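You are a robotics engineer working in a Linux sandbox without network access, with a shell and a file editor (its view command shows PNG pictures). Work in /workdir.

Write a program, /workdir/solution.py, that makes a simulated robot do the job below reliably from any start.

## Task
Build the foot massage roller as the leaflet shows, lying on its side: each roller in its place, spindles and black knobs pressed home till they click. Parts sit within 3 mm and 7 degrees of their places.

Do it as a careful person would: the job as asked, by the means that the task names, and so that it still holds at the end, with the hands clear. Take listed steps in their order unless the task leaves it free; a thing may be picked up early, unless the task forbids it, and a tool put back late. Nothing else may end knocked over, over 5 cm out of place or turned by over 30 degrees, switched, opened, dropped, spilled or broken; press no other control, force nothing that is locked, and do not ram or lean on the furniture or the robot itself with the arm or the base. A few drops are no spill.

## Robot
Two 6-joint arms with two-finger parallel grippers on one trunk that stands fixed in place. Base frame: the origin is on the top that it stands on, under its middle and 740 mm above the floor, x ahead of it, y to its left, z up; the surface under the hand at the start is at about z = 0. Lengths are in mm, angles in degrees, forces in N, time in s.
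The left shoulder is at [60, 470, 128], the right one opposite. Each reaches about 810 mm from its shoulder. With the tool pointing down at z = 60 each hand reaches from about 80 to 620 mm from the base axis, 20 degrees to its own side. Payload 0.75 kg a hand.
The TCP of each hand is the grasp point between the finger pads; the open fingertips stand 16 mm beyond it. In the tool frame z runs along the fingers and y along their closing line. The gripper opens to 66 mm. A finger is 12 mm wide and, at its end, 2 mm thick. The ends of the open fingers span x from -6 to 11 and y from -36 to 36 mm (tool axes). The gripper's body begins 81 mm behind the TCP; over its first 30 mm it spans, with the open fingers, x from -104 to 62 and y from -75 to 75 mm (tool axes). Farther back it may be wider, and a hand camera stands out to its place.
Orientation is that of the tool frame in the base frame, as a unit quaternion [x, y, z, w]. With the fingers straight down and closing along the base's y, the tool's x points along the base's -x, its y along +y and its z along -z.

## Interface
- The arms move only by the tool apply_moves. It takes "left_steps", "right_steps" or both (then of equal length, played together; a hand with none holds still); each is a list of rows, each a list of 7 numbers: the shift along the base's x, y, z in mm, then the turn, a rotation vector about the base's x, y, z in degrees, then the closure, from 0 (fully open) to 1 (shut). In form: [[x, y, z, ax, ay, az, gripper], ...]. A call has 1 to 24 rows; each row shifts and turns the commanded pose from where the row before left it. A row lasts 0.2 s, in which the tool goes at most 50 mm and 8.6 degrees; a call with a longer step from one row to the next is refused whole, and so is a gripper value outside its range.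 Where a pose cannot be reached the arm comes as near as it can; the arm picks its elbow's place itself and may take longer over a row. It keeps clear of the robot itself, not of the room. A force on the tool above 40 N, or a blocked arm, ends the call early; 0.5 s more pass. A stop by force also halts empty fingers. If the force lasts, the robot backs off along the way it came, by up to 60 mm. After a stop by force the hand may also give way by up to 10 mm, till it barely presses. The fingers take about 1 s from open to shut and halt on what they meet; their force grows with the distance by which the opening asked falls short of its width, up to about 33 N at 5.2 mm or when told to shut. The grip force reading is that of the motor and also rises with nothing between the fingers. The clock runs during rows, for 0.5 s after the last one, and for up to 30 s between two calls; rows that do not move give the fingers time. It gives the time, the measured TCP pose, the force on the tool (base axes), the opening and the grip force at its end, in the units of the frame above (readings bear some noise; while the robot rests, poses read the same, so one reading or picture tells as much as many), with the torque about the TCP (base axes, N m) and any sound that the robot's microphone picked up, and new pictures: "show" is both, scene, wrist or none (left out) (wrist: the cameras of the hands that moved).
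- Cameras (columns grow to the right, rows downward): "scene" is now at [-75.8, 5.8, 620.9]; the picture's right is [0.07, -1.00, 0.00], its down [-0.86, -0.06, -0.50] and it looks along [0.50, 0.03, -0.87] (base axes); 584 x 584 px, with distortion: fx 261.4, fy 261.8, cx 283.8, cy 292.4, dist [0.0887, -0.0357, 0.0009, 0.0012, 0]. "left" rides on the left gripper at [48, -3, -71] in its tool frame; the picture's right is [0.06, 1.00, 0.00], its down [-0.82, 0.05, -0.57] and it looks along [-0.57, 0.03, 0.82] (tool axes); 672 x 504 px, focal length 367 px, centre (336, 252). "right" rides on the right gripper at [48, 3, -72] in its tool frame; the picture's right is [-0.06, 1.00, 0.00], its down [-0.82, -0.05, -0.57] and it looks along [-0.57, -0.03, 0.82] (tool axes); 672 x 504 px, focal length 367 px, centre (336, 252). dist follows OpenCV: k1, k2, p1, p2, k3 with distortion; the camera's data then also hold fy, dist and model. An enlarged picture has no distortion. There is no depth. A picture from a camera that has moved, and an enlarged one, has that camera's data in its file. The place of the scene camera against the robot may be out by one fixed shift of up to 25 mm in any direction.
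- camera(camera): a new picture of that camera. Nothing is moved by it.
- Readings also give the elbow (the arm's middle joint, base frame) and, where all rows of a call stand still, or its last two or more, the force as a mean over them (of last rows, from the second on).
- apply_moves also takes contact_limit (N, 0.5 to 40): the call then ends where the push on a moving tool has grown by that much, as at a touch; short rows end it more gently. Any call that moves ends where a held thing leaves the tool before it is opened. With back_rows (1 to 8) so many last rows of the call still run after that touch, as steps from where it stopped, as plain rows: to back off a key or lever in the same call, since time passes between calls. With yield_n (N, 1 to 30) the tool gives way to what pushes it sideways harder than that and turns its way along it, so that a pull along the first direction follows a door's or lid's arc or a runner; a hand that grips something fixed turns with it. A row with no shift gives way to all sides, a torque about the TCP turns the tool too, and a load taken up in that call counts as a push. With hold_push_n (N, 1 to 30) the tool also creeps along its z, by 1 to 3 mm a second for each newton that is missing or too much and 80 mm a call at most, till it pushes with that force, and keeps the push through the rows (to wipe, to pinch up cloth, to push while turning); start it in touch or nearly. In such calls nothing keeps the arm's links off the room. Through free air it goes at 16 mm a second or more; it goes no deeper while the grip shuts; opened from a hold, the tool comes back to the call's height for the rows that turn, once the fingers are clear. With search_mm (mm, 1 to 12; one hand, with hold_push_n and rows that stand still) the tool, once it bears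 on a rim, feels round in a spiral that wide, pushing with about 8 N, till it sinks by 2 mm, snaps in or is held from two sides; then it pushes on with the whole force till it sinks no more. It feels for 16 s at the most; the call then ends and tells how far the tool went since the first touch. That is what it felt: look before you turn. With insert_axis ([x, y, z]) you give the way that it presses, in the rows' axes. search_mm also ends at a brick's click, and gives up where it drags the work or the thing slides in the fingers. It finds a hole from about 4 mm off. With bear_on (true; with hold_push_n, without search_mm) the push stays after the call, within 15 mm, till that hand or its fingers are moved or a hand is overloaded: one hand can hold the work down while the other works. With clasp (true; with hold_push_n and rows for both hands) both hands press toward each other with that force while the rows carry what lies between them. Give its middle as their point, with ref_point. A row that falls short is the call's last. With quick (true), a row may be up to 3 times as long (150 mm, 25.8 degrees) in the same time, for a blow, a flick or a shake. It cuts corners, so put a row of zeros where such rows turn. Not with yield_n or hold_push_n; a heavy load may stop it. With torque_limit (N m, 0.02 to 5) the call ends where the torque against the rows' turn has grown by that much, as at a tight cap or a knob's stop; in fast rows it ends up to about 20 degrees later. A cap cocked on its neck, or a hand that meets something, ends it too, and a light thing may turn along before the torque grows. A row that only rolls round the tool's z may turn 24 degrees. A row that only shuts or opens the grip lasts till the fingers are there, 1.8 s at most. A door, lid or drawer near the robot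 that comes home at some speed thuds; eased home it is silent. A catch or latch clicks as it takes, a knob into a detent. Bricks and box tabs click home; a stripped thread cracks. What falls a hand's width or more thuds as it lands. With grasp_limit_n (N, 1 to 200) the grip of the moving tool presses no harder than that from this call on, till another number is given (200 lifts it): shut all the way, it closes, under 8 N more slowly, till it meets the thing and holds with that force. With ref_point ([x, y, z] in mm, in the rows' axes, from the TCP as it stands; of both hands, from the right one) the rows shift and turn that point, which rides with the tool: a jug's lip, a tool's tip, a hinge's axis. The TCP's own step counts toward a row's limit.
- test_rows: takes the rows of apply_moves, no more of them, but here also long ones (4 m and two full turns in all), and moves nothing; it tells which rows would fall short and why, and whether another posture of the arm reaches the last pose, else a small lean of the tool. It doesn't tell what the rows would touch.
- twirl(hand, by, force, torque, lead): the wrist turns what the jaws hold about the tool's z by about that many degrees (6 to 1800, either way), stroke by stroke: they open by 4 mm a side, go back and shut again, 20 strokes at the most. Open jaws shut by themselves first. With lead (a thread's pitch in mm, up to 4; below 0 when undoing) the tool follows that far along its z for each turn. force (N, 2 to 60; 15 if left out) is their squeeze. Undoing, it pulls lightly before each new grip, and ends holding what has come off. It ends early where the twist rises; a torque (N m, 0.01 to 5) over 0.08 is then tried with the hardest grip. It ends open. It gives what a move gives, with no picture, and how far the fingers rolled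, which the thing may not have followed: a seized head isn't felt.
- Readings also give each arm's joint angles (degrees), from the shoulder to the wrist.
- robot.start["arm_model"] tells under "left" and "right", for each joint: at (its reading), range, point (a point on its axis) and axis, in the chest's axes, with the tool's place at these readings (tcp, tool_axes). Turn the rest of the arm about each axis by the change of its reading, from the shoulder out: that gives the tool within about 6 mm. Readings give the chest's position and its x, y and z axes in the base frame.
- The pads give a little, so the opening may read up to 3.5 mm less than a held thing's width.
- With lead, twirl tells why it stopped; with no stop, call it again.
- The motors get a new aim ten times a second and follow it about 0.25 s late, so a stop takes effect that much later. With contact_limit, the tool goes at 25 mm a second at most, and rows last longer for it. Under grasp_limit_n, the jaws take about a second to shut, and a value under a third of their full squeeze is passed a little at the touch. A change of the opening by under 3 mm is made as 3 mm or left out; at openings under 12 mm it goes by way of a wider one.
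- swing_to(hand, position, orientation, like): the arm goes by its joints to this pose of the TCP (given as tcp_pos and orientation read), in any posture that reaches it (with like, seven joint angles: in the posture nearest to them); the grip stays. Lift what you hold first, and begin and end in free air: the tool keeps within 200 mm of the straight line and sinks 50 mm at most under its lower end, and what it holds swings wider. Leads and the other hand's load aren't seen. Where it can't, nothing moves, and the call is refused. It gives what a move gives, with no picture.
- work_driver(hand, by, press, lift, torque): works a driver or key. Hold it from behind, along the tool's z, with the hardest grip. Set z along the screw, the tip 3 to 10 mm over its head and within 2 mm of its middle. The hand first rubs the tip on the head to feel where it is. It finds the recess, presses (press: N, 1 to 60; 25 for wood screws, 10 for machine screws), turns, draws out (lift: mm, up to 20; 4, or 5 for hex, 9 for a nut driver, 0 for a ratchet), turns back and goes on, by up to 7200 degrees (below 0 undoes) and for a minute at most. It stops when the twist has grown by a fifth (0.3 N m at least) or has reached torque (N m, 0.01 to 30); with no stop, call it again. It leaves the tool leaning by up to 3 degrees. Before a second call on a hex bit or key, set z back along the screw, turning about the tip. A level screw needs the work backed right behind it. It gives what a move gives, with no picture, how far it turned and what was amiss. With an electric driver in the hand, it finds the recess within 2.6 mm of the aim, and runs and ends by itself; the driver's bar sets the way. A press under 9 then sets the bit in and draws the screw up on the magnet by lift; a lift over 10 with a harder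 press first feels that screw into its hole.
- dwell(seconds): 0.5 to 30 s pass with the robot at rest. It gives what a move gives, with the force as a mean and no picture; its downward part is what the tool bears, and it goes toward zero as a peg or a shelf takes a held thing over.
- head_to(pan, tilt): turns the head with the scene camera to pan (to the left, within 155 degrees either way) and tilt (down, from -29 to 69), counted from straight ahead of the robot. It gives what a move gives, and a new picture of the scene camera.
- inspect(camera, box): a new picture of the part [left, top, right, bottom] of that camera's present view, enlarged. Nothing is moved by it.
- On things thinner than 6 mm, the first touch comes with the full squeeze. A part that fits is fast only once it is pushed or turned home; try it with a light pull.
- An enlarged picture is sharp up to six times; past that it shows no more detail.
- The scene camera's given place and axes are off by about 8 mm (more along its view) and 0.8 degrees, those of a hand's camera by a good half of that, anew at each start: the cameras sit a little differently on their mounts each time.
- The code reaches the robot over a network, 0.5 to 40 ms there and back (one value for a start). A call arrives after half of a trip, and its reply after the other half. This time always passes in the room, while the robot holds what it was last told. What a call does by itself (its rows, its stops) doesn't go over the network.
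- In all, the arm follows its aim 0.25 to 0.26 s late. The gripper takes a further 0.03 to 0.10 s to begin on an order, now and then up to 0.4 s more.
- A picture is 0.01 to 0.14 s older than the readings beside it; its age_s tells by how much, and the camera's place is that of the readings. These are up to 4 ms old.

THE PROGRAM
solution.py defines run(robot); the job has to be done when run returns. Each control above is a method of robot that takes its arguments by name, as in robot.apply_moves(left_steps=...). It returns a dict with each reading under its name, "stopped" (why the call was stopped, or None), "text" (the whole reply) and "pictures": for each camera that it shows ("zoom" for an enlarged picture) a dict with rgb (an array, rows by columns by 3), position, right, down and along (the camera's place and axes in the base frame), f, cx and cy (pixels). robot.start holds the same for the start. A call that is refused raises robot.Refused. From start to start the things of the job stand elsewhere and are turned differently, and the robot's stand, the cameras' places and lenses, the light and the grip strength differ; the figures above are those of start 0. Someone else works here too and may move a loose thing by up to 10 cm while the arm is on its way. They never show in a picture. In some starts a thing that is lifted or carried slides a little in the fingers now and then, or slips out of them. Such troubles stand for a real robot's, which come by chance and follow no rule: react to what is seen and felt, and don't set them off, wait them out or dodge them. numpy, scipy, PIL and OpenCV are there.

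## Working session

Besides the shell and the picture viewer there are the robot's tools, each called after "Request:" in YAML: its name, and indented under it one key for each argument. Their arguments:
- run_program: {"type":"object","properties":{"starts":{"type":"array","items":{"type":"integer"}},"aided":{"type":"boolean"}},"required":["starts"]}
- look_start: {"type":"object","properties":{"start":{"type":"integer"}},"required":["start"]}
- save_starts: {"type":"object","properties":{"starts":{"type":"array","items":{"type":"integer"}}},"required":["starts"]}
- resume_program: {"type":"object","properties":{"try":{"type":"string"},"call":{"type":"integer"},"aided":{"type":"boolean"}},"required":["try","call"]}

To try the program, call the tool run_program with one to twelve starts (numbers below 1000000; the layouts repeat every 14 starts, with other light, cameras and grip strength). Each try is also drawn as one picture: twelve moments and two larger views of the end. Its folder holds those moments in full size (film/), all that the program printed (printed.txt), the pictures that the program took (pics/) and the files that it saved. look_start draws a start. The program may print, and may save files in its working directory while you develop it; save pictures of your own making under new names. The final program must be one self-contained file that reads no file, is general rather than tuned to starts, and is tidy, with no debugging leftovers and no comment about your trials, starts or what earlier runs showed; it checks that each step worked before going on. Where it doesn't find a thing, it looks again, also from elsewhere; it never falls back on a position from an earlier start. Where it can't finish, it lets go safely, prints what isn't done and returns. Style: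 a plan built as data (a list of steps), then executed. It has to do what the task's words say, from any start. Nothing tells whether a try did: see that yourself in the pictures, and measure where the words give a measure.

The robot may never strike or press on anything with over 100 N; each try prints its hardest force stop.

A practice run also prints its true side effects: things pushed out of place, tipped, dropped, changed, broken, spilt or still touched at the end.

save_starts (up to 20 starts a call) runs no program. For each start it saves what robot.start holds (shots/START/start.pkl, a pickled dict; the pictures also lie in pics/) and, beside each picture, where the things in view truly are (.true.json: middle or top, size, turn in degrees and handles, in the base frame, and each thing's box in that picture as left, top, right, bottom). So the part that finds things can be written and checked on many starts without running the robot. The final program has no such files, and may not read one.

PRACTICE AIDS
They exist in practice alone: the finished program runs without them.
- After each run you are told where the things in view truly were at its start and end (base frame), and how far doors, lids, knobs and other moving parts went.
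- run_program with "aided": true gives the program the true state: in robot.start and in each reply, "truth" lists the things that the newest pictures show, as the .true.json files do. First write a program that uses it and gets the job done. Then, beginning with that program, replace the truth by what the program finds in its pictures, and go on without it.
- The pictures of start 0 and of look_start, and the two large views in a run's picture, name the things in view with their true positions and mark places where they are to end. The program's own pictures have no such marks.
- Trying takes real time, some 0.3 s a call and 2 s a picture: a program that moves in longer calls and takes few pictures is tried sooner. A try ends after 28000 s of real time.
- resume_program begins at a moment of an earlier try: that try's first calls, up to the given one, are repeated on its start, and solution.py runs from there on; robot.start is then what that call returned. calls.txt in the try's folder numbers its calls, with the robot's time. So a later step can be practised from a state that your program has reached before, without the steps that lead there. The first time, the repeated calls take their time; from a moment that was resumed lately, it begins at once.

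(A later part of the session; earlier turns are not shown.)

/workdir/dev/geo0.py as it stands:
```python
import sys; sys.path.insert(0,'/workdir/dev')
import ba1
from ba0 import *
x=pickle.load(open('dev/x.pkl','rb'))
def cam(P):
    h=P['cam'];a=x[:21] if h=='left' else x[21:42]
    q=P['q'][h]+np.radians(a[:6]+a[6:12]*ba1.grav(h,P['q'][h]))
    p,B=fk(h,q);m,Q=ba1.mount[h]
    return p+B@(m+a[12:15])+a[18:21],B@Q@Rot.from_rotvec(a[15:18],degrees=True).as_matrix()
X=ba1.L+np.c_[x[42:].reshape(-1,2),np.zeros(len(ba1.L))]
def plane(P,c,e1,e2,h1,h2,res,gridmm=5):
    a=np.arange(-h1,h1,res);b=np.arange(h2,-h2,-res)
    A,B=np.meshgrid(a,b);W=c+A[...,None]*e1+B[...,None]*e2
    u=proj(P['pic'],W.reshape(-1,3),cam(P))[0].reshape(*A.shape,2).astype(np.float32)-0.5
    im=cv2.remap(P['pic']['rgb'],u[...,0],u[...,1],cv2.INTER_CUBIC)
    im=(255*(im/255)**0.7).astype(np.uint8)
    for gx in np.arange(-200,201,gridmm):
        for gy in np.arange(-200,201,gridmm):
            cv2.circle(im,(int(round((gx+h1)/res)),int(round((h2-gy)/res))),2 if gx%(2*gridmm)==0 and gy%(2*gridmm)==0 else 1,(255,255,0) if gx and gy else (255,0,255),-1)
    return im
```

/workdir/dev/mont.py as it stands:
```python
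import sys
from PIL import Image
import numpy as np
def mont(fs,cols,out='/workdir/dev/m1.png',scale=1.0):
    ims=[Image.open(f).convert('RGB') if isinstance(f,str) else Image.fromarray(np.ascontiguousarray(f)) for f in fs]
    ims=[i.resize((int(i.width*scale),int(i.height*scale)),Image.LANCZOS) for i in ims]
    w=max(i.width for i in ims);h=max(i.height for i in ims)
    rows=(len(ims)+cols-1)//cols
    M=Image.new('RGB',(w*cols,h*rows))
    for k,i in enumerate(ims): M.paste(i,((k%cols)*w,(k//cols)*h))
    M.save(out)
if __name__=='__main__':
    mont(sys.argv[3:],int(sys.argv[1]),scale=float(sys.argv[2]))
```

View /workdir/dev/m1.png

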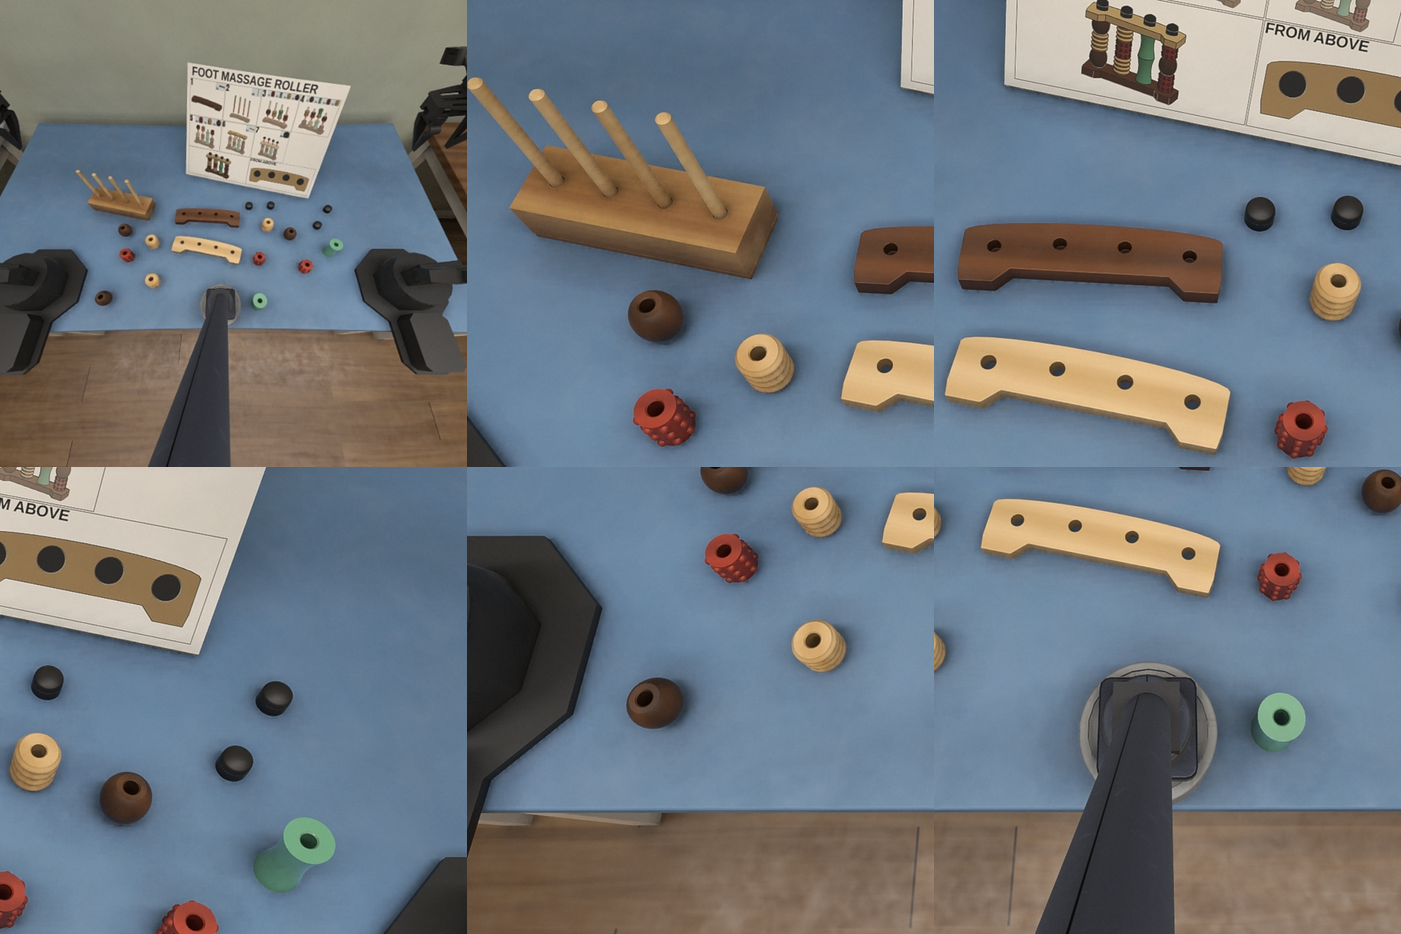

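```bash
cd /workdir && python3 - <<'E'
import pickle,numpy as np,sys
sys.path.insert(0,'dev')
from mont import mont
log,P=pickle.load(open('runs/023_start5/log.pkl','rb'))
mont([P[i]['pic']['rgb'] for i in (18,19,20,21,22,2)],3,scale=0.9)
E
```

```text
(no output)
```

View /workdir/dev/m1.png

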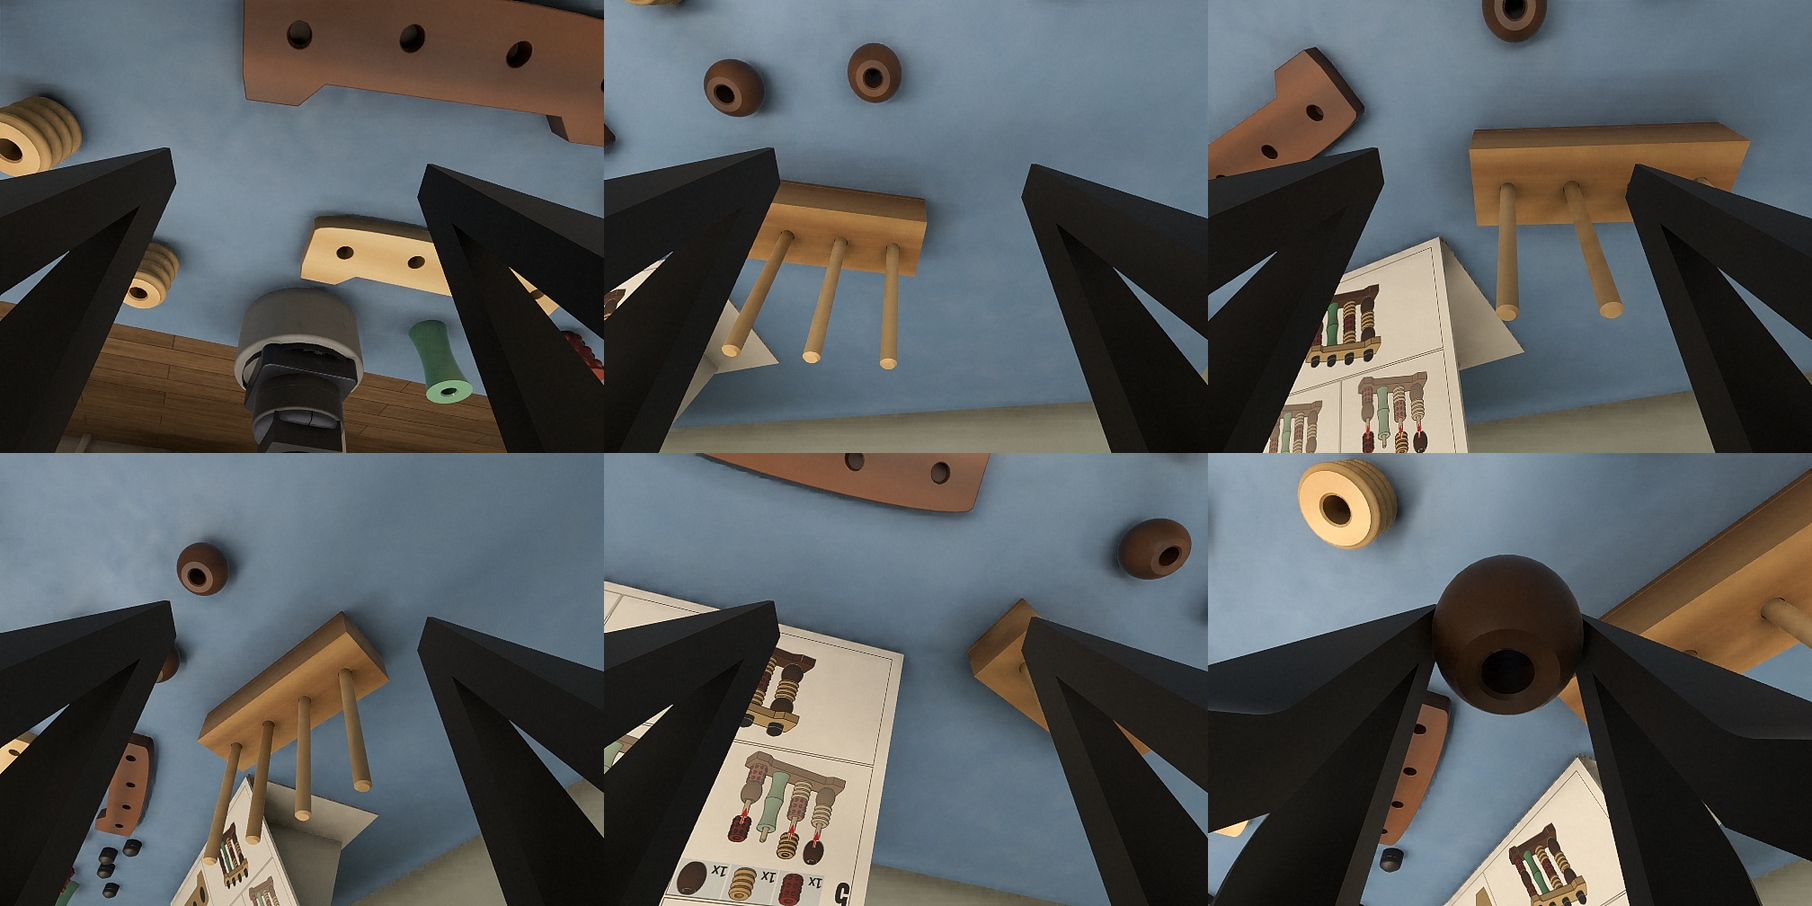

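```bash
cd /workdir && cat > dev/meas1.py <<'E'
import sys; sys.path.insert(0,'/workdir/dev')
from geo0 import *
log,P=pickle.load(open('runs/023_start5/log.pkl','rb'))
def ray(k,u):
    o,R=cam(P[k]);p=P[k]['pic'];d=R@np.r_[(np.array(u)-[p['cx'],p['cy']])/p['f'],1];return o,d/np.linalg.norm(d)
def M(k,u):
    i=[18,19,20,21,22,2].index(k);return ray(k,((u[0]-604*(i%3))/0.9,(u[1]-453*(i//3))/0.9))
def tri(L):
    A=sum(np.eye(3)-np.outer(d,d) for o,d in L);b=sum((np.eye(3)-np.outer(d,d))@o for o,d in L);x=np.linalg.solve(A,b)
    return x.round(1),[round(np.linalg.norm(np.cross(x-o,d)),1) for o,d in L]
def atz(r,z): o,d=r;return (o+d*(z-o[2])/d[2]).round(1)
print('top corner A',tri([M(19,(926,222)),M(20,(1749,141)),M(21,(351,637))]))
print('top corner B',tri([M(19,(916,277)),M(21,(388,679))]))
print('top corner C',tri([M(20,(1469,150)),M(21,(198,742)),M(22,(972,676))]))
print('top corner D',tri([M(20,(1477,225)),M(21,(232,773))]))
print('bottom A',atz(M(19,(925,200)),0),atz(M(20,(1719,122)),0),atz(M(21,(342,611)),0))
print('bottom C',atz(M(20,(1474,130)),0),atz(M(21,(204,717)),0),atz(M(22,(967,653)),0))
print('spindles',tri([M(19,(888,363)),M(21,(363,786))]),tri([M(19,(812,357)),M(21,(304,816))]),tri([M(19,(731,351)),M(21,(254,839)),M(20,(1610,311))]),tri([M(21,(212,859)),M(20,(1508,312))]))
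print('leaf corner',atz(M(20,(1439,236)),0),atz(M(22,(903,653)),0),atz(M(21,(248,775)),0),'back',atz(M(20,(1525,352)),0),atz(M(21,(379,815)),0),atz(M(19,(779,364)),0))
print('edge',atz(M(22,(605,583)),0))
# leaflet's side edge: intersect planes
def pl(a,b): n=np.cross(a[1],b[1]);return n/np.linalg.norm(n)
d=np.cross(pl(M(20,(1439,236)),M(20,(1469,450))),pl(M(22,(903,653)),M(22,(860,905))));print('side dir',d/np.linalg.norm(d))
print('mast',atz(M(18,(302,286)),0),[atz(M(18,(235,362)),z) for z in(40,50,60)],[atz(M(18,(363,365)),z) for z in(40,50,60)])
print(P[19]['truth'])
E
python3 dev/meas1.py; cat shots/5/pics/*scene*.true.json 2>/dev/null | head -c 3000; ls shots/5 shots/5/pics
```

```text
left [ 47.12  -2.46 -71.67 -28.11 -26.44  83.55] [0.36 0.25 0.17 0.03 0.03 0.03]
right [ 47.71   2.52 -71.15 -26.88 -28.51  90.18] [0.16 0.26 0.16 0.04 0.03 0.03]
top corner A (array([309. , 337.4,  39.3]), [np.float64(1.5), np.float64(1.8), np.float64(3.2)])
top corner B (array([359.7, 324.5,  45.4]), [np.float64(1.1), np.float64(1.1)])
top corner C (array([280.1, 152.6,  36.5]), [np.float64(19.6), np.float64(18.3), np.float64(37.1)])
top corner D (array([306.8, 153.4,  52.2]), [np.float64(2.5), np.float64(2.5)])
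bottom A [309.2 338.7   0. ] [307.5 339.   -0. ] [307.  337.6   0. ]
bottom C [260.7 163.7   0. ] [258.6 157.8   0. ] [320.4 151.2   0. ]
spindles (array([329.9, 306.7, 149.2]), [np.float64(0.0), np.float64(0.0)]) (array([318.7, 264.4, 149.4]), [np.float64(0.2), np.float64(0.2)]) (array([307.8, 221.3, 148.7]), [np.float64(0.5), np.float64(0.6), np.float64(0.1)]) (array([296.5, 179.2, 147.7]), [np.float64(0.2), np.float64(0.2)])
leaf corner [343.6  98.9   0. ] [342.6 101.2   0. ] [343.6  99.1   0. ] back [536.5 127.7   0. ] [533.6 126.7   0. ] [537.7 125.2   0. ]
edge [ 377.6 -125.5    0. ]
side dir [0.51 0.07 0.86]
mast [48.6 14.   0. ] [array([-7.2, 49.5, 40. ]), array([ 9.3, 51. , 50. ]), array([25.7, 52.5, 60. ])] [array([ 21.2, -44.9,  40. ]), array([ 35.7, -36.9,  50. ]), array([ 50.1, -28.9,  60. ])]
None
{"time_s": 0.0, "things": [{"name": "dark cheek", "centre": [225.0, -6.0, 8.0], "size": [200.0, 55.0, 16.0], "yaw": -79.0, "tilt": 0, "foot_top_z": [0.0, 16.0], "box": [235, 298, 318, 336]}, {"name": "pale cheek", "centre": [102.0, -75.0, 7.0], "size": [200.0, 55.0, 14.0], "yaw": -87.0, "tilt": 0, "foot_top_z": [0.0, 14.0], "box": [266, 347, 358, 383]}, {"name": "ball roller", "centre": [196.0, 312.0, 18.0], "size": [37.0, 37.0, 36.0], "yaw": -117.0, "tilt": 0, "foot_top_z": [0.0, 36.0], "box": [130, 327, 149, 344]}, {"name": "ribbed roller", "centre": [43.0, 124.0, 18.0], "size": [34.0, 34.0, 36.0], "yaw": -71.0, "tilt": 0, "foot_top_z": [0.0, 36.0], "box": [209, 388, 229, 408]}, {"name": "ball roller", "centre": [194.0, 214.0, 18.0], "size": [37.0, 37.0, 36.0], "yaw": -95.0, "tilt": 0, "foot_top_z": [0.0, 36.0], "box": [175, 324, 193, 341]}, {"name": "ribbed roller", "centre": [194.0, -163.0, 18.0], "size": [34.0, 34.0, 36.0], "yaw": -81.0, "tilt": 0, "foot_top_z":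 [0.0, 36.0], "box": [335, 311, 351, 329]}, {"name": "studded roller", "centre": [21.0, 246.0, 18.0], "size": [34.0, 34.0, 36.0], "yaw": -104.0, "tilt": 0, "foot_top_z": [0.0, 36.0], "box": [146, 406, 169, 427]}, {"name": "ribbed roller", "centre": [126.0, 188.0, 18.0], "size": [34.0, 34.0, 36.0], "yaw": -75.0, "tilt": 0, "foot_top_z": [0.0, 36.0], "box": [182, 351, 202, 370]}, {"name": "spool roller", "centre": [29.0, -111.0, 27.0], "size": [34.0, 34.0, 54.0], "yaw": -79.0, "tilt": 0, "foot_top_z": [0.0, 54.0], "box": [324, 383, 345, 405]}, {"name": "spool roller", "centre": [222.0, -355.0, 27.0], "size": [34.0, 34.0, 54.0], "yaw": -114.0, "tilt": 0, "foot_top_z": [0.0, 54.0], "box": [409, 291, 434, 314]}, {"name": "studded roller", "centre": [57.0, -229.0, 18.0], "size": [34.0, 34.0, 36.0], "yaw": -99.0, "tilt": 0, "foot_top_z": [0.0, 36.0], "box": [375, 368, 396, 387]}, {"name": "ball roller", "centre": [187.0, -238.0, 18.0], "size": [37.0, 37.0, 36.0], "yaw": -80.0, "tilt": 0, "foot_top_z": [0.0, 36.0], "box": [367, 312, 384, 329]}, {"name": "studded roller", "centre": [205.0, -296.0, 18.0], "size": [34.0, 34.0, 36.0], "yaw": -72.0, "tilt": 0, "foot_top_z": [0.0, 36.0], "box": [388, 303, 407, 320]}, {"name": "wooden spindle", "centre": [330.0, 307.0, 78.0], "size": [10.0, 10.0, 144.0], "yaw": -105.0, "tilt": 0, "foot_top_z": [6.0, 150.0], "box": [123, 252, 150, 283]}, {"name": "end knob", "centre": [253.0, -191.0, 10.0], "size": [24.0, 24.0, 19.0], "yaw": -76.0, "tilt": 0, "foot_top_z": [0.0, 19.0], "box": [343, 295, 354, 306]}, {"name": "wooden spindle", "centre": [318.0, 265.0, 78.0], "size": [10.0, 10.0, 144.0], "yaw": -105.0, "tilt": 0, "foot_top_z": [6.0, 150.0], "box": [143, 256, 168, 286]}]}shots/5:
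pics
start.pkl

shots/5/pics:
000_left.json
000_left.png
000_left.true.json
000_right.json
000_right.png
000_right.true.json
000_scene.json
000_scene.png
000_scene.true.json
```

```bash
mkdir -p /workdir/dev/src && cd /workdir
cat > dev/src/00_head.py <<'E'
"""Builds the foot massage roller on its dark cheek, in the order of the leaflet.

Lengths are in mm. Poses are 4 x 4 matrices in the base frame. A twist is a shift
(mm) followed by a rotation vector (rad).
"""
import itertools
from collections import namedtuple

import cv2
import numpy as np
from scipy.spatial.transform import Rotation

DEG = np.pi / 180


class Setback(Exception):
    """An attempt at a step went wrong; the step may be tried again."""


# ---------------------------------------------------------------- geometry

def shift(x=0.0, y=0.0, z=0.0):
    pose = np.eye(4)
    pose[:3, 3] = x, y, z
    return pose


def turn(axis, degrees):
    i, j = {"x": (1, 2), "y": (2, 0), "z": (0, 1)}[axis]
    pose = np.eye(4)
    pose[i, i] = pose[j, j] = np.cos(degrees * DEG)
    pose[j, i] = np.sin(degrees * DEG)
    pose[i, j] = -pose[j, i]
    return pose


def frame(rotation, position):
    pose = shift(*position)
    pose[:3, :3] = rotation
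    return pose


def inverse(pose):
    return frame(pose[:3, :3].T, -pose[:3, 3] @ pose[:3, :3])


def carry(pose, points):
    return np.asarray(points, float) @ pose[:3, :3].T + pose[:3, 3]


def screw(twist, pivot=np.zeros(3)):
    """The motion that turns about the pivot and shifts it."""
    rotation = Rotation.from_rotvec(twist[3:]).as_matrix()
    return frame(rotation, pivot + twist[:3] - rotation @ pivot)


def twist_between(start, goal):
    rotation = Rotation.from_matrix(goal[:3, :3] @ start[:3, :3].T)
    return np.r_[goal[:3, 3] - start[:3, 3], rotation.as_rotvec()]


def sigmas(shifts, degrees):
    """A twist's worth of tolerances or uncertainties."""
    return np.r_[np.ones(3) * shifts, np.ones(3) * degrees * DEG]


def unit(vectors):
    return vectors / np.maximum(np.linalg.norm(vectors, axis=-1, keepdims=True), 1e-9)


def span(low, high, step):
    return np.linspace(low, high, max(2, int(np.ceil(abs(high - low) / step)) + 1))


def grid(*axes):
    return np.stack(np.meshgrid(*axes, indexing="ij"), -1).reshape(-1, len(axes))


def ring(radius, z, step):
    """Points round a level circle, and their outward directions."""
    angles = span(0, 2 * np.pi, step / max(radius, step))[:-1]
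    outward = np.c_[np.cos(angles), np.sin(angles), 0 * angles]
    return outward * radius + [0, 0, z], outward


def ramp(value, low, high):
    return np.clip((value - low) / (high - low), 0, 1)

E
cat > dev/src/10_shapes.py <<'E'

# ---------------------------------------------------------------- shapes of the parts

class Shape:
    """A solid of one colour, standing on z = 0.

    skin holds points all over it, marks the middles of its bores, and creases the
    points, outward directions and upward senses of its sharp level edges.
    """

    def __init__(self, colour, skin, creases, marks):
        self.colour, self.skin, self.marks = colour, skin, np.array(marks, float).reshape(-1, 3)
        self.low, self.high = skin.min(0), skin.max(0)
        self.height = self.high[2]
        self.middle = np.array([0, 0, self.height / 2])
        self.crease_points, self.crease_outward = map(np.vstack, zip(*creases))

    def edges(self, eye):
        """Points on the edges that an eye may see, with their normals across the view."""
        along = np.cross([0, 0, 1], self.crease_outward)
        normals = unit(np.cross(along, self.crease_points - eye))
        upper = np.where(self.crease_points[:, 2:] > self.height / 2, 1, -1)
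        away = self.crease_outward + upper * [0, 0, 1]
        return self.crease_points, normals * np.sign((normals * away).sum(1, keepdims=True))


class Turned(Shape):
    """A solid of revolution: profile lists (z, radius); bumps may stand out from it."""

    def __init__(self, colour, profile, bore=0.0, mouth=0.0, through=True, bumps=0.0):
        self.z, self.radius = np.array(profile, float).T
        self.bore = bore if through else 0.0
        height = self.z[-1]
        creases = [ring(self.radius[0], 0, 1.5), ring(self.radius[-1], height, 1.5)]
        for z in ([0, height] if through else [0]) if bore else []:
            points, outward = ring(mouth, z, 1.2)
            creases.append((points, -outward))
        circles = [(self.radius_at(z) + bumps, z) for z in span(0, height, 1.5)]
        circles += [(r, height) for r in span(0, self.radius[-1], 1.5)]
        circles += [(r, 0) for r in span(0, self.radius[0], 1.5)]
        skin = np.vstack([ring(r, z, 1.5)[0] for r, z in circles])
        super().__init__(colour, skin, creases, [0, 0, height])
        z = span(0.4, height - 0.4, height / 44)[:, None, None]
        outward = ring(1, 0, 5 * DEG)[1]
        slope = (self.radius_at(z + 0.2) - self.radius_at(z - 0.2)) / 0.4
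        self.wall = outward * self.radius_at(z) + z * [0, 0, 1]
        self.wall_normals = unit(outward - slope * [0, 0, 1])

    def radius_at(self, z):
        return np.interp(z, self.z, self.radius, left=-1, right=-1)

    def contains(self, points):
        radius = np.hypot(points[..., 0], points[..., 1])
        return (radius >= self.bore) & (radius < self.radius_at(points[..., 2]))

    def edges(self, eye):
        rays = unit(self.wall - eye)
        facing = (rays * self.wall_normals).sum(-1)
        limb = np.zeros(facing.shape, bool)
        for axis, step in itertools.product((0, 1), (1, -1)):
            beside = np.roll(facing, step, axis)
            limb |= (facing * beside < 0) & (abs(facing) <= np.minimum(abs(beside), 0.15))
        normals = unit(self.wall_normals - rays * facing[..., None])
        crease_points, crease_normals = super().edges(eye)
        return np.vstack([crease_points, self.wall[limb]]), np.vstack([crease_normals, normals[limb]])


class Board(Shape):
    """A flat board with an anticlockwise outline and round holes."""

    def __init__(self, colour, outline, height, holes=(), mouth=0.0):
        outline = np.array(outline, float)
        self.corner = outline.min(0) - 1
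        self.plan = np.zeros(((outline.max(0) - self.corner) * 4 + 5).astype(int)[::-1], np.uint8)
        cv2.fillPoly(self.plan, [np.round((outline - self.corner) * 4).astype(np.int32)], 1)
        creases, sides = [], []
        for a, b in zip(outline, np.roll(outline, -1, 0)):
            line = a + (b - a) * span(0, 1, 1.5 / np.linalg.norm(b - a))[:-1, None]
            outward = np.tile(unit(np.array([b[1] - a[1], a[0] - b[0], 0])), (len(line), 1))
            sides += [np.c_[line, np.full(len(line), z)] for z in span(0, height, 3)]
            creases += [(np.c_[line, np.full(len(line), z)][1::3], outward[1::3]) for z in (0, height)]
        for x, y in holes:
            points, outward = ring(mouth, height, 1.2)
            creases.append((points + [x, y, 0], -outward))
        self.height = height
        faces = grid(*(span(low, high, 1.5) for low, high in zip(outline.min(0), outline.max(0))), [0, height])
        skin = np.vstack(sides + [faces[self.contains(faces)]])
        super().__init__(colour, skin, creases, [(x, y, height) for x, y in holes])

    def contains(self, points):
        cells = np.round((points[..., :2] - self.corner) * 4).astype(int)
        cells = np.clip(cells, 0, np.array(self.plan.shape[::-1]) - 1)
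        return (self.plan[cells[..., 1], cells[..., 0]] > 0) & (points[..., 2] >= 0) & (points[..., 2] <= self.height)


HOLES = [(-75, 0), (-25, 5), (25, 5), (75, 0)]
CHEEK = [(-100, -19), (-98, -31), (-72, -31), (-60, -19), (60, -19), (72, -31), (98, -31), (100, -19)]
CHEEK += [(100 * np.cos(a), 14 + 10 * np.sin(a)) for a in span(0, np.pi, 0.2)]
RACK_SLOTS = [shift(x, 0, 6) for x in (-66, -22, 22, 66)]
BORE = dict(bore=5.6, mouth=6.1)
SHAPES = {
    "dark cheek": Board("dark", CHEEK, 16, HOLES, 5.4),
    "pale cheek": Board("pale", CHEEK, 14, HOLES, 5.7),
    "rack": Board("pale", [(-92, -26), (92, -26), (92, 26), (-92, 26)], 40),
    "spindle": Turned("pale", [(0, 3.5), (1.5, 5), (142.5, 5), (144, 3.5)]),
    "ball roller": Turned("dark", [(z, np.sqrt(18.4 ** 2 - 0.685 * (z - 18) ** 2)) for z in range(37)], **BORE),
    "ribbed roller": Turned("pale", [(z / 2, 14.3 + 2.7 * abs(np.sin(np.pi * z / 18))) for z in range(73)], **BORE),
    "studded roller": Turned("red", [(0, 14.2), (36, 14.2)], bumps=2.8, **BORE),
    "spool roller": Turned("green", [(z, 13 + 4 * (z / 27 - 1) ** 2) for z in range(55)], **BORE),
    "knob": Turned("black", [(0, 12), (15, 12), (17, 10), (18.3, 7), (19, 3)], bore=5.2, mouth=5.5, through=False),
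}


class Thing:
    """A part, or several that are joined, somewhere in the room."""

    def __init__(self, kind, pose, pieces=None):
        self.kind, self.pose, self.shape = kind, pose, SHAPES[kind]
        self.pieces = pieces or [(self.shape, np.eye(4))]

    def at(self, pose):
        return Thing(self.kind, pose, self.pieces)

    @property
    def middle(self):
        return carry(self.pose, self.shape.middle)

    @property
    def solids(self):
        return [(shape, self.pose @ place) for shape, place in self.pieces]

    @property
    def skin(self):
        return np.vstack([carry(pose, shape.skin) for shape, pose in self.solids])


def rays_blocked(eye, points, solids, beyond=-1.0):
    """Which rays from the eye meet one of the solids before they are that far past their point."""
    blocked = np.zeros(len(points), bool)
    for shape, pose in solids:
        origin = carry(inverse(pose), eye)
        rays = carry(inverse(pose), points) - origin
        length = np.linalg.norm(rays, axis=1)
        rays = rays / length[:, None] + 1e-9
        a, b = (shape.low - origin) / rays, (shape.high - origin) / rays
        enter = np.maximum(np.minimum(a, b).max(1), 0)
        leave = np.minimum(np.maximum(a, b).min(1), length + beyond)
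        near = np.flatnonzero((enter < leave) & ~blocked)
        steps = np.linspace(enter[near], leave[near], 26)[1:-1]
        blocked[near] = shape.contains(origin + rays[near] * steps[..., None]).any(0)
    return blocked


# ---------------------------------------------------------------- shape of the hand
# The hand's frame has the tool's axes and lies between the very ends of the fingers.

FINGERTIP = shift(3.2, 0, 16)
FINGER_SECTIONS = np.array([  # z, x from, x to, y from, y to (y counted from the pad)
    [-88, -24, 17, 6.5, 27], [-66, -32, 25, 6, 27], [-46, -24, 15, 4, 24],
    [-16, -11.7, 8.3, 1.4, 9], [0, -5.3, 5.3, 0, 2]])
HAND_BLOCKS = [  # rail, its top plate, camera, second camera mount, motor, wrist
    ((-25, 18), (-77, 77), (-117, -89)), ((-41, 28), (-52, 52), (-125, -114)),
    ((18, 58), (-13, 13), (-118, -89)), ((-122, -40), (-25, 25), (-154, -110)),
    ((-45, 25), (-25, 25), (-160, -116)), ((-38, 32), (-35, 35), (-245, -160))]


def finger_section(z, gap):
    x0, x1, y0, y1 = (np.interp(z, FINGER_SECTIONS[:, 0], FINGER_SECTIONS[:, i]) for i in range(1, 5))
    return (x0, x1), (y0 + gap / 2, y1 + gap / 2), (z, z)


def block_skin(block, step):
    points = grid(*(span(low, high, step) for low, high in block))
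    return np.unique(points[np.isclose(points[:, :, None], np.array(block)).any((1, 2))], axis=0)


def hand_skin(gap):
    finger = np.vstack([block_skin(finger_section(z, gap), 7) for z in span(-88, 0, 6)])
    return np.vstack([finger, finger * [1, -1, 1]] + [block_skin(block, 9) for block in HAND_BLOCKS])

E
cat > dev/build.py <<'E'
import glob,sys
src=''.join(open(f).read() for f in sorted(glob.glob('/workdir/dev/src/*.py'))).rstrip('\n')+'\n'
open('/workdir/dev/sol.py','w').write(src)
if len(sys.argv)>1:
    extra=''.join(open(f).read() for f in sys.argv[1:] if f!='final')
    open('/workdir/solution.py','w').write(src+extra)
print(src.count('\n'),'lines')
E
python3 dev/build.py && cd dev && python3 -c "
import time;t=time.time()
from sol import *
print(time.time()-t,{k:(len(s.skin),len(s.crease_points),len(s.edges(np.array([100,50,200.]))[0])) for k,s in SHAPES.items()},len(hand_skin(30)))"
```

```text
267 lines
0.2782714366912842 {'dark cheek': (10670, 346, 346), 'pale cheek': (10324, 350, 350), 'rack': (13668, 212, 212), 'spindle': (2103, 30, 132), 'ball roller': (2106, 156, 246), 'ribbed roller': (2352, 184, 514), 'studded roller': (2476, 184, 274), 'spool roller': (3201, 208, 311), 'knob': (921, 93, 176)} 2478
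```

```bash
cd /workdir && cat > dev/src/20_views.py <<'E'

# ---------------------------------------------------------------- pictures

MAT_COLOUR = np.array([95, 125, 155], np.float32)


def given_pose(picture):
    axes = np.c_[picture["right"], picture["down"], picture["along"]]
    return frame(Rotation.from_matrix(axes).as_matrix(), picture["position"])


def colour_masks(image):
    """How well each pixel fits each of the colours on the table, from 0 to 1."""
    red, green, blue = cv2.split(np.log(image + 6))
    a, b = red - green + 0.04, green - blue - 0.03
    light = image.mean(2) / MAT_COLOUR.mean()
    warm = ramp(a + b, 0.08, 0.22) * ramp(a, -0.04, 0.04)
    hue = b / np.maximum(a + b, 0.05)
    grey = 1 - ramp(np.hypot(a, b), 0.12, 0.22)
    masks = {
        "mat": ramp(-a - b, 0.16, 0.3) * ramp(-b, 0.04, 0.12),
        "green": ramp(-a, 0.05, 0.14) * ramp(b, -0.12, -0.04),
        "red": warm * (1 - ramp(hue, 0.24, 0.34)),
        "dark": warm * ramp(hue, 0.16, 0.26) * (1 - ramp(hue, 0.46, 0.56)) * (1 - ramp(light, 1.0, 1.3)),
        "pale": warm * ramp(hue, 0.42, 0.52) * ramp(light, 0.2, 0.35),
        "black": grey * (1 - ramp(light, 0.45, 0.65)),
        "white": (1 - ramp(np.hypot(a, b), 0.14, 0.24)) * ramp(light, 1.0, 1.25)}
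    return {name: mask.astype(np.float32) for name, mask in masks.items()}


class View:
    """A picture with its camera's pose; hidden marks the pixels that tell nothing."""

    def __init__(self, picture, pose):
        self.pose, self.focal = pose, picture["f"]
        self.centre = np.array([picture["cx"], picture["cy"]]) - 0.5
        image = cv2.GaussianBlur(picture["rgb"].astype(np.float32), (0, 0), 0.7)
        pixels = image[::4, ::4].reshape(-1, 3)
        bluish = pixels[(pixels[:, 2] > 1.1 * pixels[:, 0] + 3) & (pixels[:, 2] > pixels[:, 1]) & (pixels[:, 1] > 45)]
        self.image = image * (MAT_COLOUR / np.median(bluish, 0) if len(bluish) > 100 else 1)
        self.masks = colour_masks(cv2.GaussianBlur(self.image, (0, 0), 0.8))
        self.hidden = np.zeros(image.shape[:2], np.uint8)
        self.blurred = {}

    @property
    def eye(self):
        return self.pose[:3, 3]

    def project(self, points):
        local = (points - self.eye) @ self.pose[:3, :3]
        return local[..., :2] / np.maximum(local[..., 2:], 1e-3) * self.focal + self.centre

    def pixel_rates(self, points, pivot):
        """How the pixels of the points answer a twist about the pivot."""
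        local = (points - self.eye) @ self.pose[:3, :3]
        across = self.pose[:3, :2].T - (local[:, :2] / local[:, 2:])[..., None] * self.pose[:3, 2]
        rates = across * (self.focal / local[:, 2])[:, None, None]
        return np.concatenate([rates, np.cross((points - pivot)[:, None], rates)], 2)

    def at_height(self, pixels, z):
        rays = np.c_[(np.reshape(pixels, (-1, 2)) - self.centre) / self.focal, np.ones(np.size(pixels) // 2)]
        rays = rays @ self.pose[:3, :3].T
        return self.eye + rays * (self.eye[2] - z) / np.maximum(-rays[:, 2:], 0.05)

    def pixels_per_mm(self, point):
        return self.focal / max((point - self.eye) @ self.pose[:3, 2], 20)

    @staticmethod
    def sample(image, pixels, outside=0, method=cv2.INTER_LINEAR):
        if not pixels.size:
            return np.zeros(pixels.shape[:-1] + image.shape[2:])
        table = np.clip(pixels, -9, 9999).astype(np.float32).reshape(len(pixels), -1, 2)
        values = cv2.remap(image, table, None, method, borderValue=outside)
        return values.reshape(pixels.shape[:-1] + image.shape[2:])

    def shows(self, points):
        return self.sample(self.hidden, self.project(points), 1, cv2.INTER_NEAREST) == 0

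    def mask(self, colour, blur):
        """The colour's mask, blurred, and undecided where the picture tells nothing."""
        if (colour, blur) not in self.blurred:
            mask = np.where(self.hidden, np.float32(0.3), self.masks[colour])
            self.blurred[colour, blur] = cv2.GaussianBlur(mask, (0, 0), blur)
        return self.blurred[colour, blur]

    def hide(self, pixels, margin):
        hull = cv2.convexHull(np.round(np.clip(pixels, -9999, 9999)).astype(np.int32))
        cv2.fillConvexPoly(self.hidden, hull, 1)
        cv2.polylines(self.hidden, [hull], True, 1, 2 * margin + 1)
        self.blurred = {}

    def hide_fingers(self, hand, gap):
        levels = [-66, -46, -16, 0]
        for side, pair in itertools.product((1, -1), zip(levels, levels[1:])):
            corners = np.vstack([grid(*finger_section(z, gap)) for z in pair]) * [1, side, 1]
            self.hide(self.project(carry(hand, corners)), 4)


# ---------------------------------------------------------------- fitting a thing to a picture

Outline = namedtuple("Outline", "points normals colours rim")
Sighting = namedtuple("Sighting", "thing edges colour share")


def outline_of(thing, view, others, most=450):
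    """The thing's edges that nothing stands in front of; rim marks those where its colour ends."""
    solids, parts = thing.solids, []
    for shape, pose in solids:
        points, normals = shape.edges(carry(inverse(pose), view.eye))
        parts.append((carry(pose, points), normals @ pose[:3, :3].T, np.full(len(points), shape.colour)))
    points, normals, colours = map(np.concatenate, zip(*parts))
    some = np.random.default_rng(0).permutation(len(points))[:2 * most]
    points, normals, colours = points[some], normals[some], colours[some]
    solids = solids + [solid for other in others for solid in other.solids]
    some = ~rays_blocked(view.eye, points + 0.3 * normals, solids, -1.5)
    points, normals, colours = points[some], normals[some], colours[some]
    rim = np.ones(len(points), bool)
    for colour in set(colours):
        own = colours == colour
        alike = [solid for solid in solids if solid[0].colour == colour]
        rim[own] = ~rays_blocked(view.eye, points[own] + 2 * normals[own], alike, 300)
    return Outline(points, normals, colours, rim)


def colour_scores(view, outline, twists, pivot, blur):
    """For each twist of an outline: is there its colour inside it, and none outside?"""
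    rotations = Rotation.from_rotvec(twists[:, 3:]).as_matrix().transpose(0, 2, 1)
    scale = view.pixels_per_mm(pivot)
    chosen = np.flatnonzero(outline.rim)[:120]
    scores = np.zeros(len(twists))
    for colour in set(outline.colours[chosen]):
        own = chosen[outline.colours[chosen] == colour]
        for offset, weight in ((-np.clip(2 * blur / scale, 1.2, 4), 1), (max(2 * blur / scale, 1.2), -0.6)):
            points = (outline.points[own] + offset * outline.normals[own] - pivot) @ rotations
            pixels = view.project(points + pivot + twists[:, None, :3])
            scores += weight * view.sample(view.mask(colour, blur), pixels, 0.3).sum(1)
    return scores / max(len(chosen), 1)


def search_colours(view, thing, spread, others, tries=300):
    """Finds the thing by its colours. The columns of spread are twists of one standard deviation."""
    random = np.random.default_rng(1)
    outline, pivot = outline_of(thing, view, others, 200), thing.middle
    if not outline.rim.any():
        return thing
    rates = view.pixel_rates(outline.points[:40], pivot) @ spread
    best, scatter = np.zeros(spread.shape[1]), np.eye(spread.shape[1])
    for _ in range(10):
        width = np.sqrt(np.median(((rates @ scatter) ** 2).sum((1, 2))))
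        if width < 1.5:
            break
        samples = np.vstack([best, best + random.standard_normal((tries, len(best))) @ scatter.T])
        blur = 2 ** int(np.clip(np.log2(width / 3), 0, 3))
        scores = colour_scores(view, outline, samples @ spread.T, pivot, blur) - 0.004 * (samples ** 2).sum(1)
        leaders = samples[np.argsort(-scores)[:20]]
        best = leaders[0]
        scatter = np.linalg.cholesky(0.6 * np.cov(leaders.T) + 0.1 * scatter @ scatter.T)
    return thing.at(screw(spread @ best, pivot) @ thing.pose)


def nearest_edges(view, outline, reach):
    """Looks across the outline for edges: their distance in pixels, their strength, and the normals."""
    pixels = view.project(outline.points)
    normals = unit(view.project(outline.points + 0.1 * outline.normals) - pixels)
    steps = np.arange(-2 * reach - 3, 2 * reach + 4) / 2
    lines = pixels[:, None] + steps[:, None] * normals[:, None]
    along = normals[:, None, ::-1] * [1, -1]
    profile = sum(view.sample(view.image, lines + k * along) for k in (-1.5, 0, 1.5)) / 3
    slope = np.linalg.norm(profile[:, 2:] - profile[:, :-2], axis=2)
    level = np.linalg.norm(profile[:, 1:-1], axis=2) + 40
    peak = (slope[:, 1:-1] >= slope[:, :-2]) & (slope[:, 1:-1] > slope[:, 2:])
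    contrast = slope[:, 1:-1] / level[:, 1:-1] * peak
    index = np.argmax(np.sqrt(contrast) * np.exp(-0.5 * (steps[2:-2] / reach) ** 2), 1)
    rows = np.arange(len(pixels))
    before, top, after = (slope[rows, index + k] for k in range(3))
    distance = steps[index + 2] + np.clip(0.25 * (after - before) / (2 * top - before - after + 1e-6), -0.5, 0.5)
    return distance, ramp(contrast[rows, index], 0.008, 0.035), normals


def fit_edges(view, thing, expected, spread, others):
    """Draws the thing's outline onto the picture's edges, held loosely to the expected pose."""
    pivot = expected.middle
    state = np.linalg.lstsq(spread, twist_between(expected.pose @ shift(*thing.shape.middle),
                                                  thing.pose @ shift(*thing.shape.middle)), rcond=None)[0]
    fine = max(0.7, 0.25 * view.pixels_per_mm(pivot))
    for reach, renew in ((5, True), (4, False), (3, True), (3, False), (2, False), (2, False)):
        moved = expected.at(screw(spread @ state, pivot) @ expected.pose)
        if renew:
            whole, start = outline_of(moved, view, others), moved.pose
        motion = moved.pose @ inverse(start)
        outline = whole._replace(points=carry(motion, whole.points))
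        shown = view.shows(outline.points)
        outline = Outline(*(field[shown] for field in outline))
        if shown.sum() < 15:
            return Sighting(expected, 0.0, 0.0, 0.0)
        distance, strength, normals = nearest_edges(view, outline, int(round(reach * max(fine, 1))))
        rates = np.einsum("ni,nij->nj", normals, view.pixel_rates(outline.points, moved.middle)) @ spread
        step = np.zeros(len(state))
        for scale in np.array([2, 1, 0.5, 0.5]) * reach * fine / 2:
            weights = strength / (1 + ((distance - rates @ step) / scale) ** 2) ** 2 / (2 * fine) ** 2
            information = rates.T @ (rates * weights[:, None]) + np.eye(len(state))
            step = np.linalg.solve(information, rates.T @ (weights * distance) - state)
        state = state + step
    edges = np.mean(strength * np.exp(-0.5 * ((distance - rates @ step) / (1.3 * fine)) ** 2))
    colour = colour_scores(view, outline, np.zeros((1, 6)), moved.middle, 1)[0]
    return Sighting(expected.at(screw(spread @ state, pivot) @ expected.pose), edges, colour, shown.mean())


def track(view, thing, spread, others=()):
    return fit_edges(view, search_colours(view, thing, spread, others), thing, spread, others)


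def on_table(mm, degrees):
    return np.diag(sigmas([mm, mm, 0.3], [0.15, 0.15, degrees]))

E
cat > dev/dbg.py <<'E'
import sys; sys.path.insert(0,'/workdir/dev')
import pickle,glob,time
from sol import *
from mont import mont
np.set_printoptions(precision=2,suppress=True,linewidth=200)
COLS=dict(mat=(40,60,110),green=(0,220,0),red=(255,0,0),dark=(150,70,160),pale=(255,230,60),black=(0,255,255),white=(255,255,255))
def classes(v):
    im=sum(v.masks[k][...,None]*np.array(c) for k,c in COLS.items())
    return np.clip(im*np.where(v.hidden[...,None],0.5,1),0,255).astype(np.uint8)
def draw(v,things,scale=1,others=(),gamma=0.8):
    im=(255*np.clip(v.image/255,0,1)**gamma).astype(np.uint8)
    im[v.hidden>0]=im[v.hidden>0]*0.7+np.array([40,0,40])
    im=cv2.resize(im,None,fx=scale,fy=scale,interpolation=cv2.INTER_CUBIC)
    for t in things:
        o=outline_of(t,v,[x for x in list(things)+list(others) if x is not t])
        for u,r in zip(v.project(o.points),o.rim):
            x,y=np.round((u+.5)*scale-.5).astype(int)
            if 0<=x<im.shape[1] and 0<=y<im.shape[0]: im[y,x]=(0,255,0) if r else (0,255,255)
    return im
E
python3 dev/build.py; cat > dev/t1.py <<'E'
from dbg import *
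ims=[]
for s,ks in((14,(2,12)),(21,(6,20)),(25,(3,10)),(18,(3,23))):
    log,P=pickle.load(open(glob.glob(f'/workdir/runs/010_start{s}/log.pkl')[0],'rb'))
    for k in ks:
        v=View(P[k]['pic'],given_pose(P[k]['pic']));ims+=[P[k]['pic']['rgb'][:504],classes(v)[:504]]
mont(ims,4,scale=0.65)
E
cd dev && python3 t1.py
```

```text
482 lines
```

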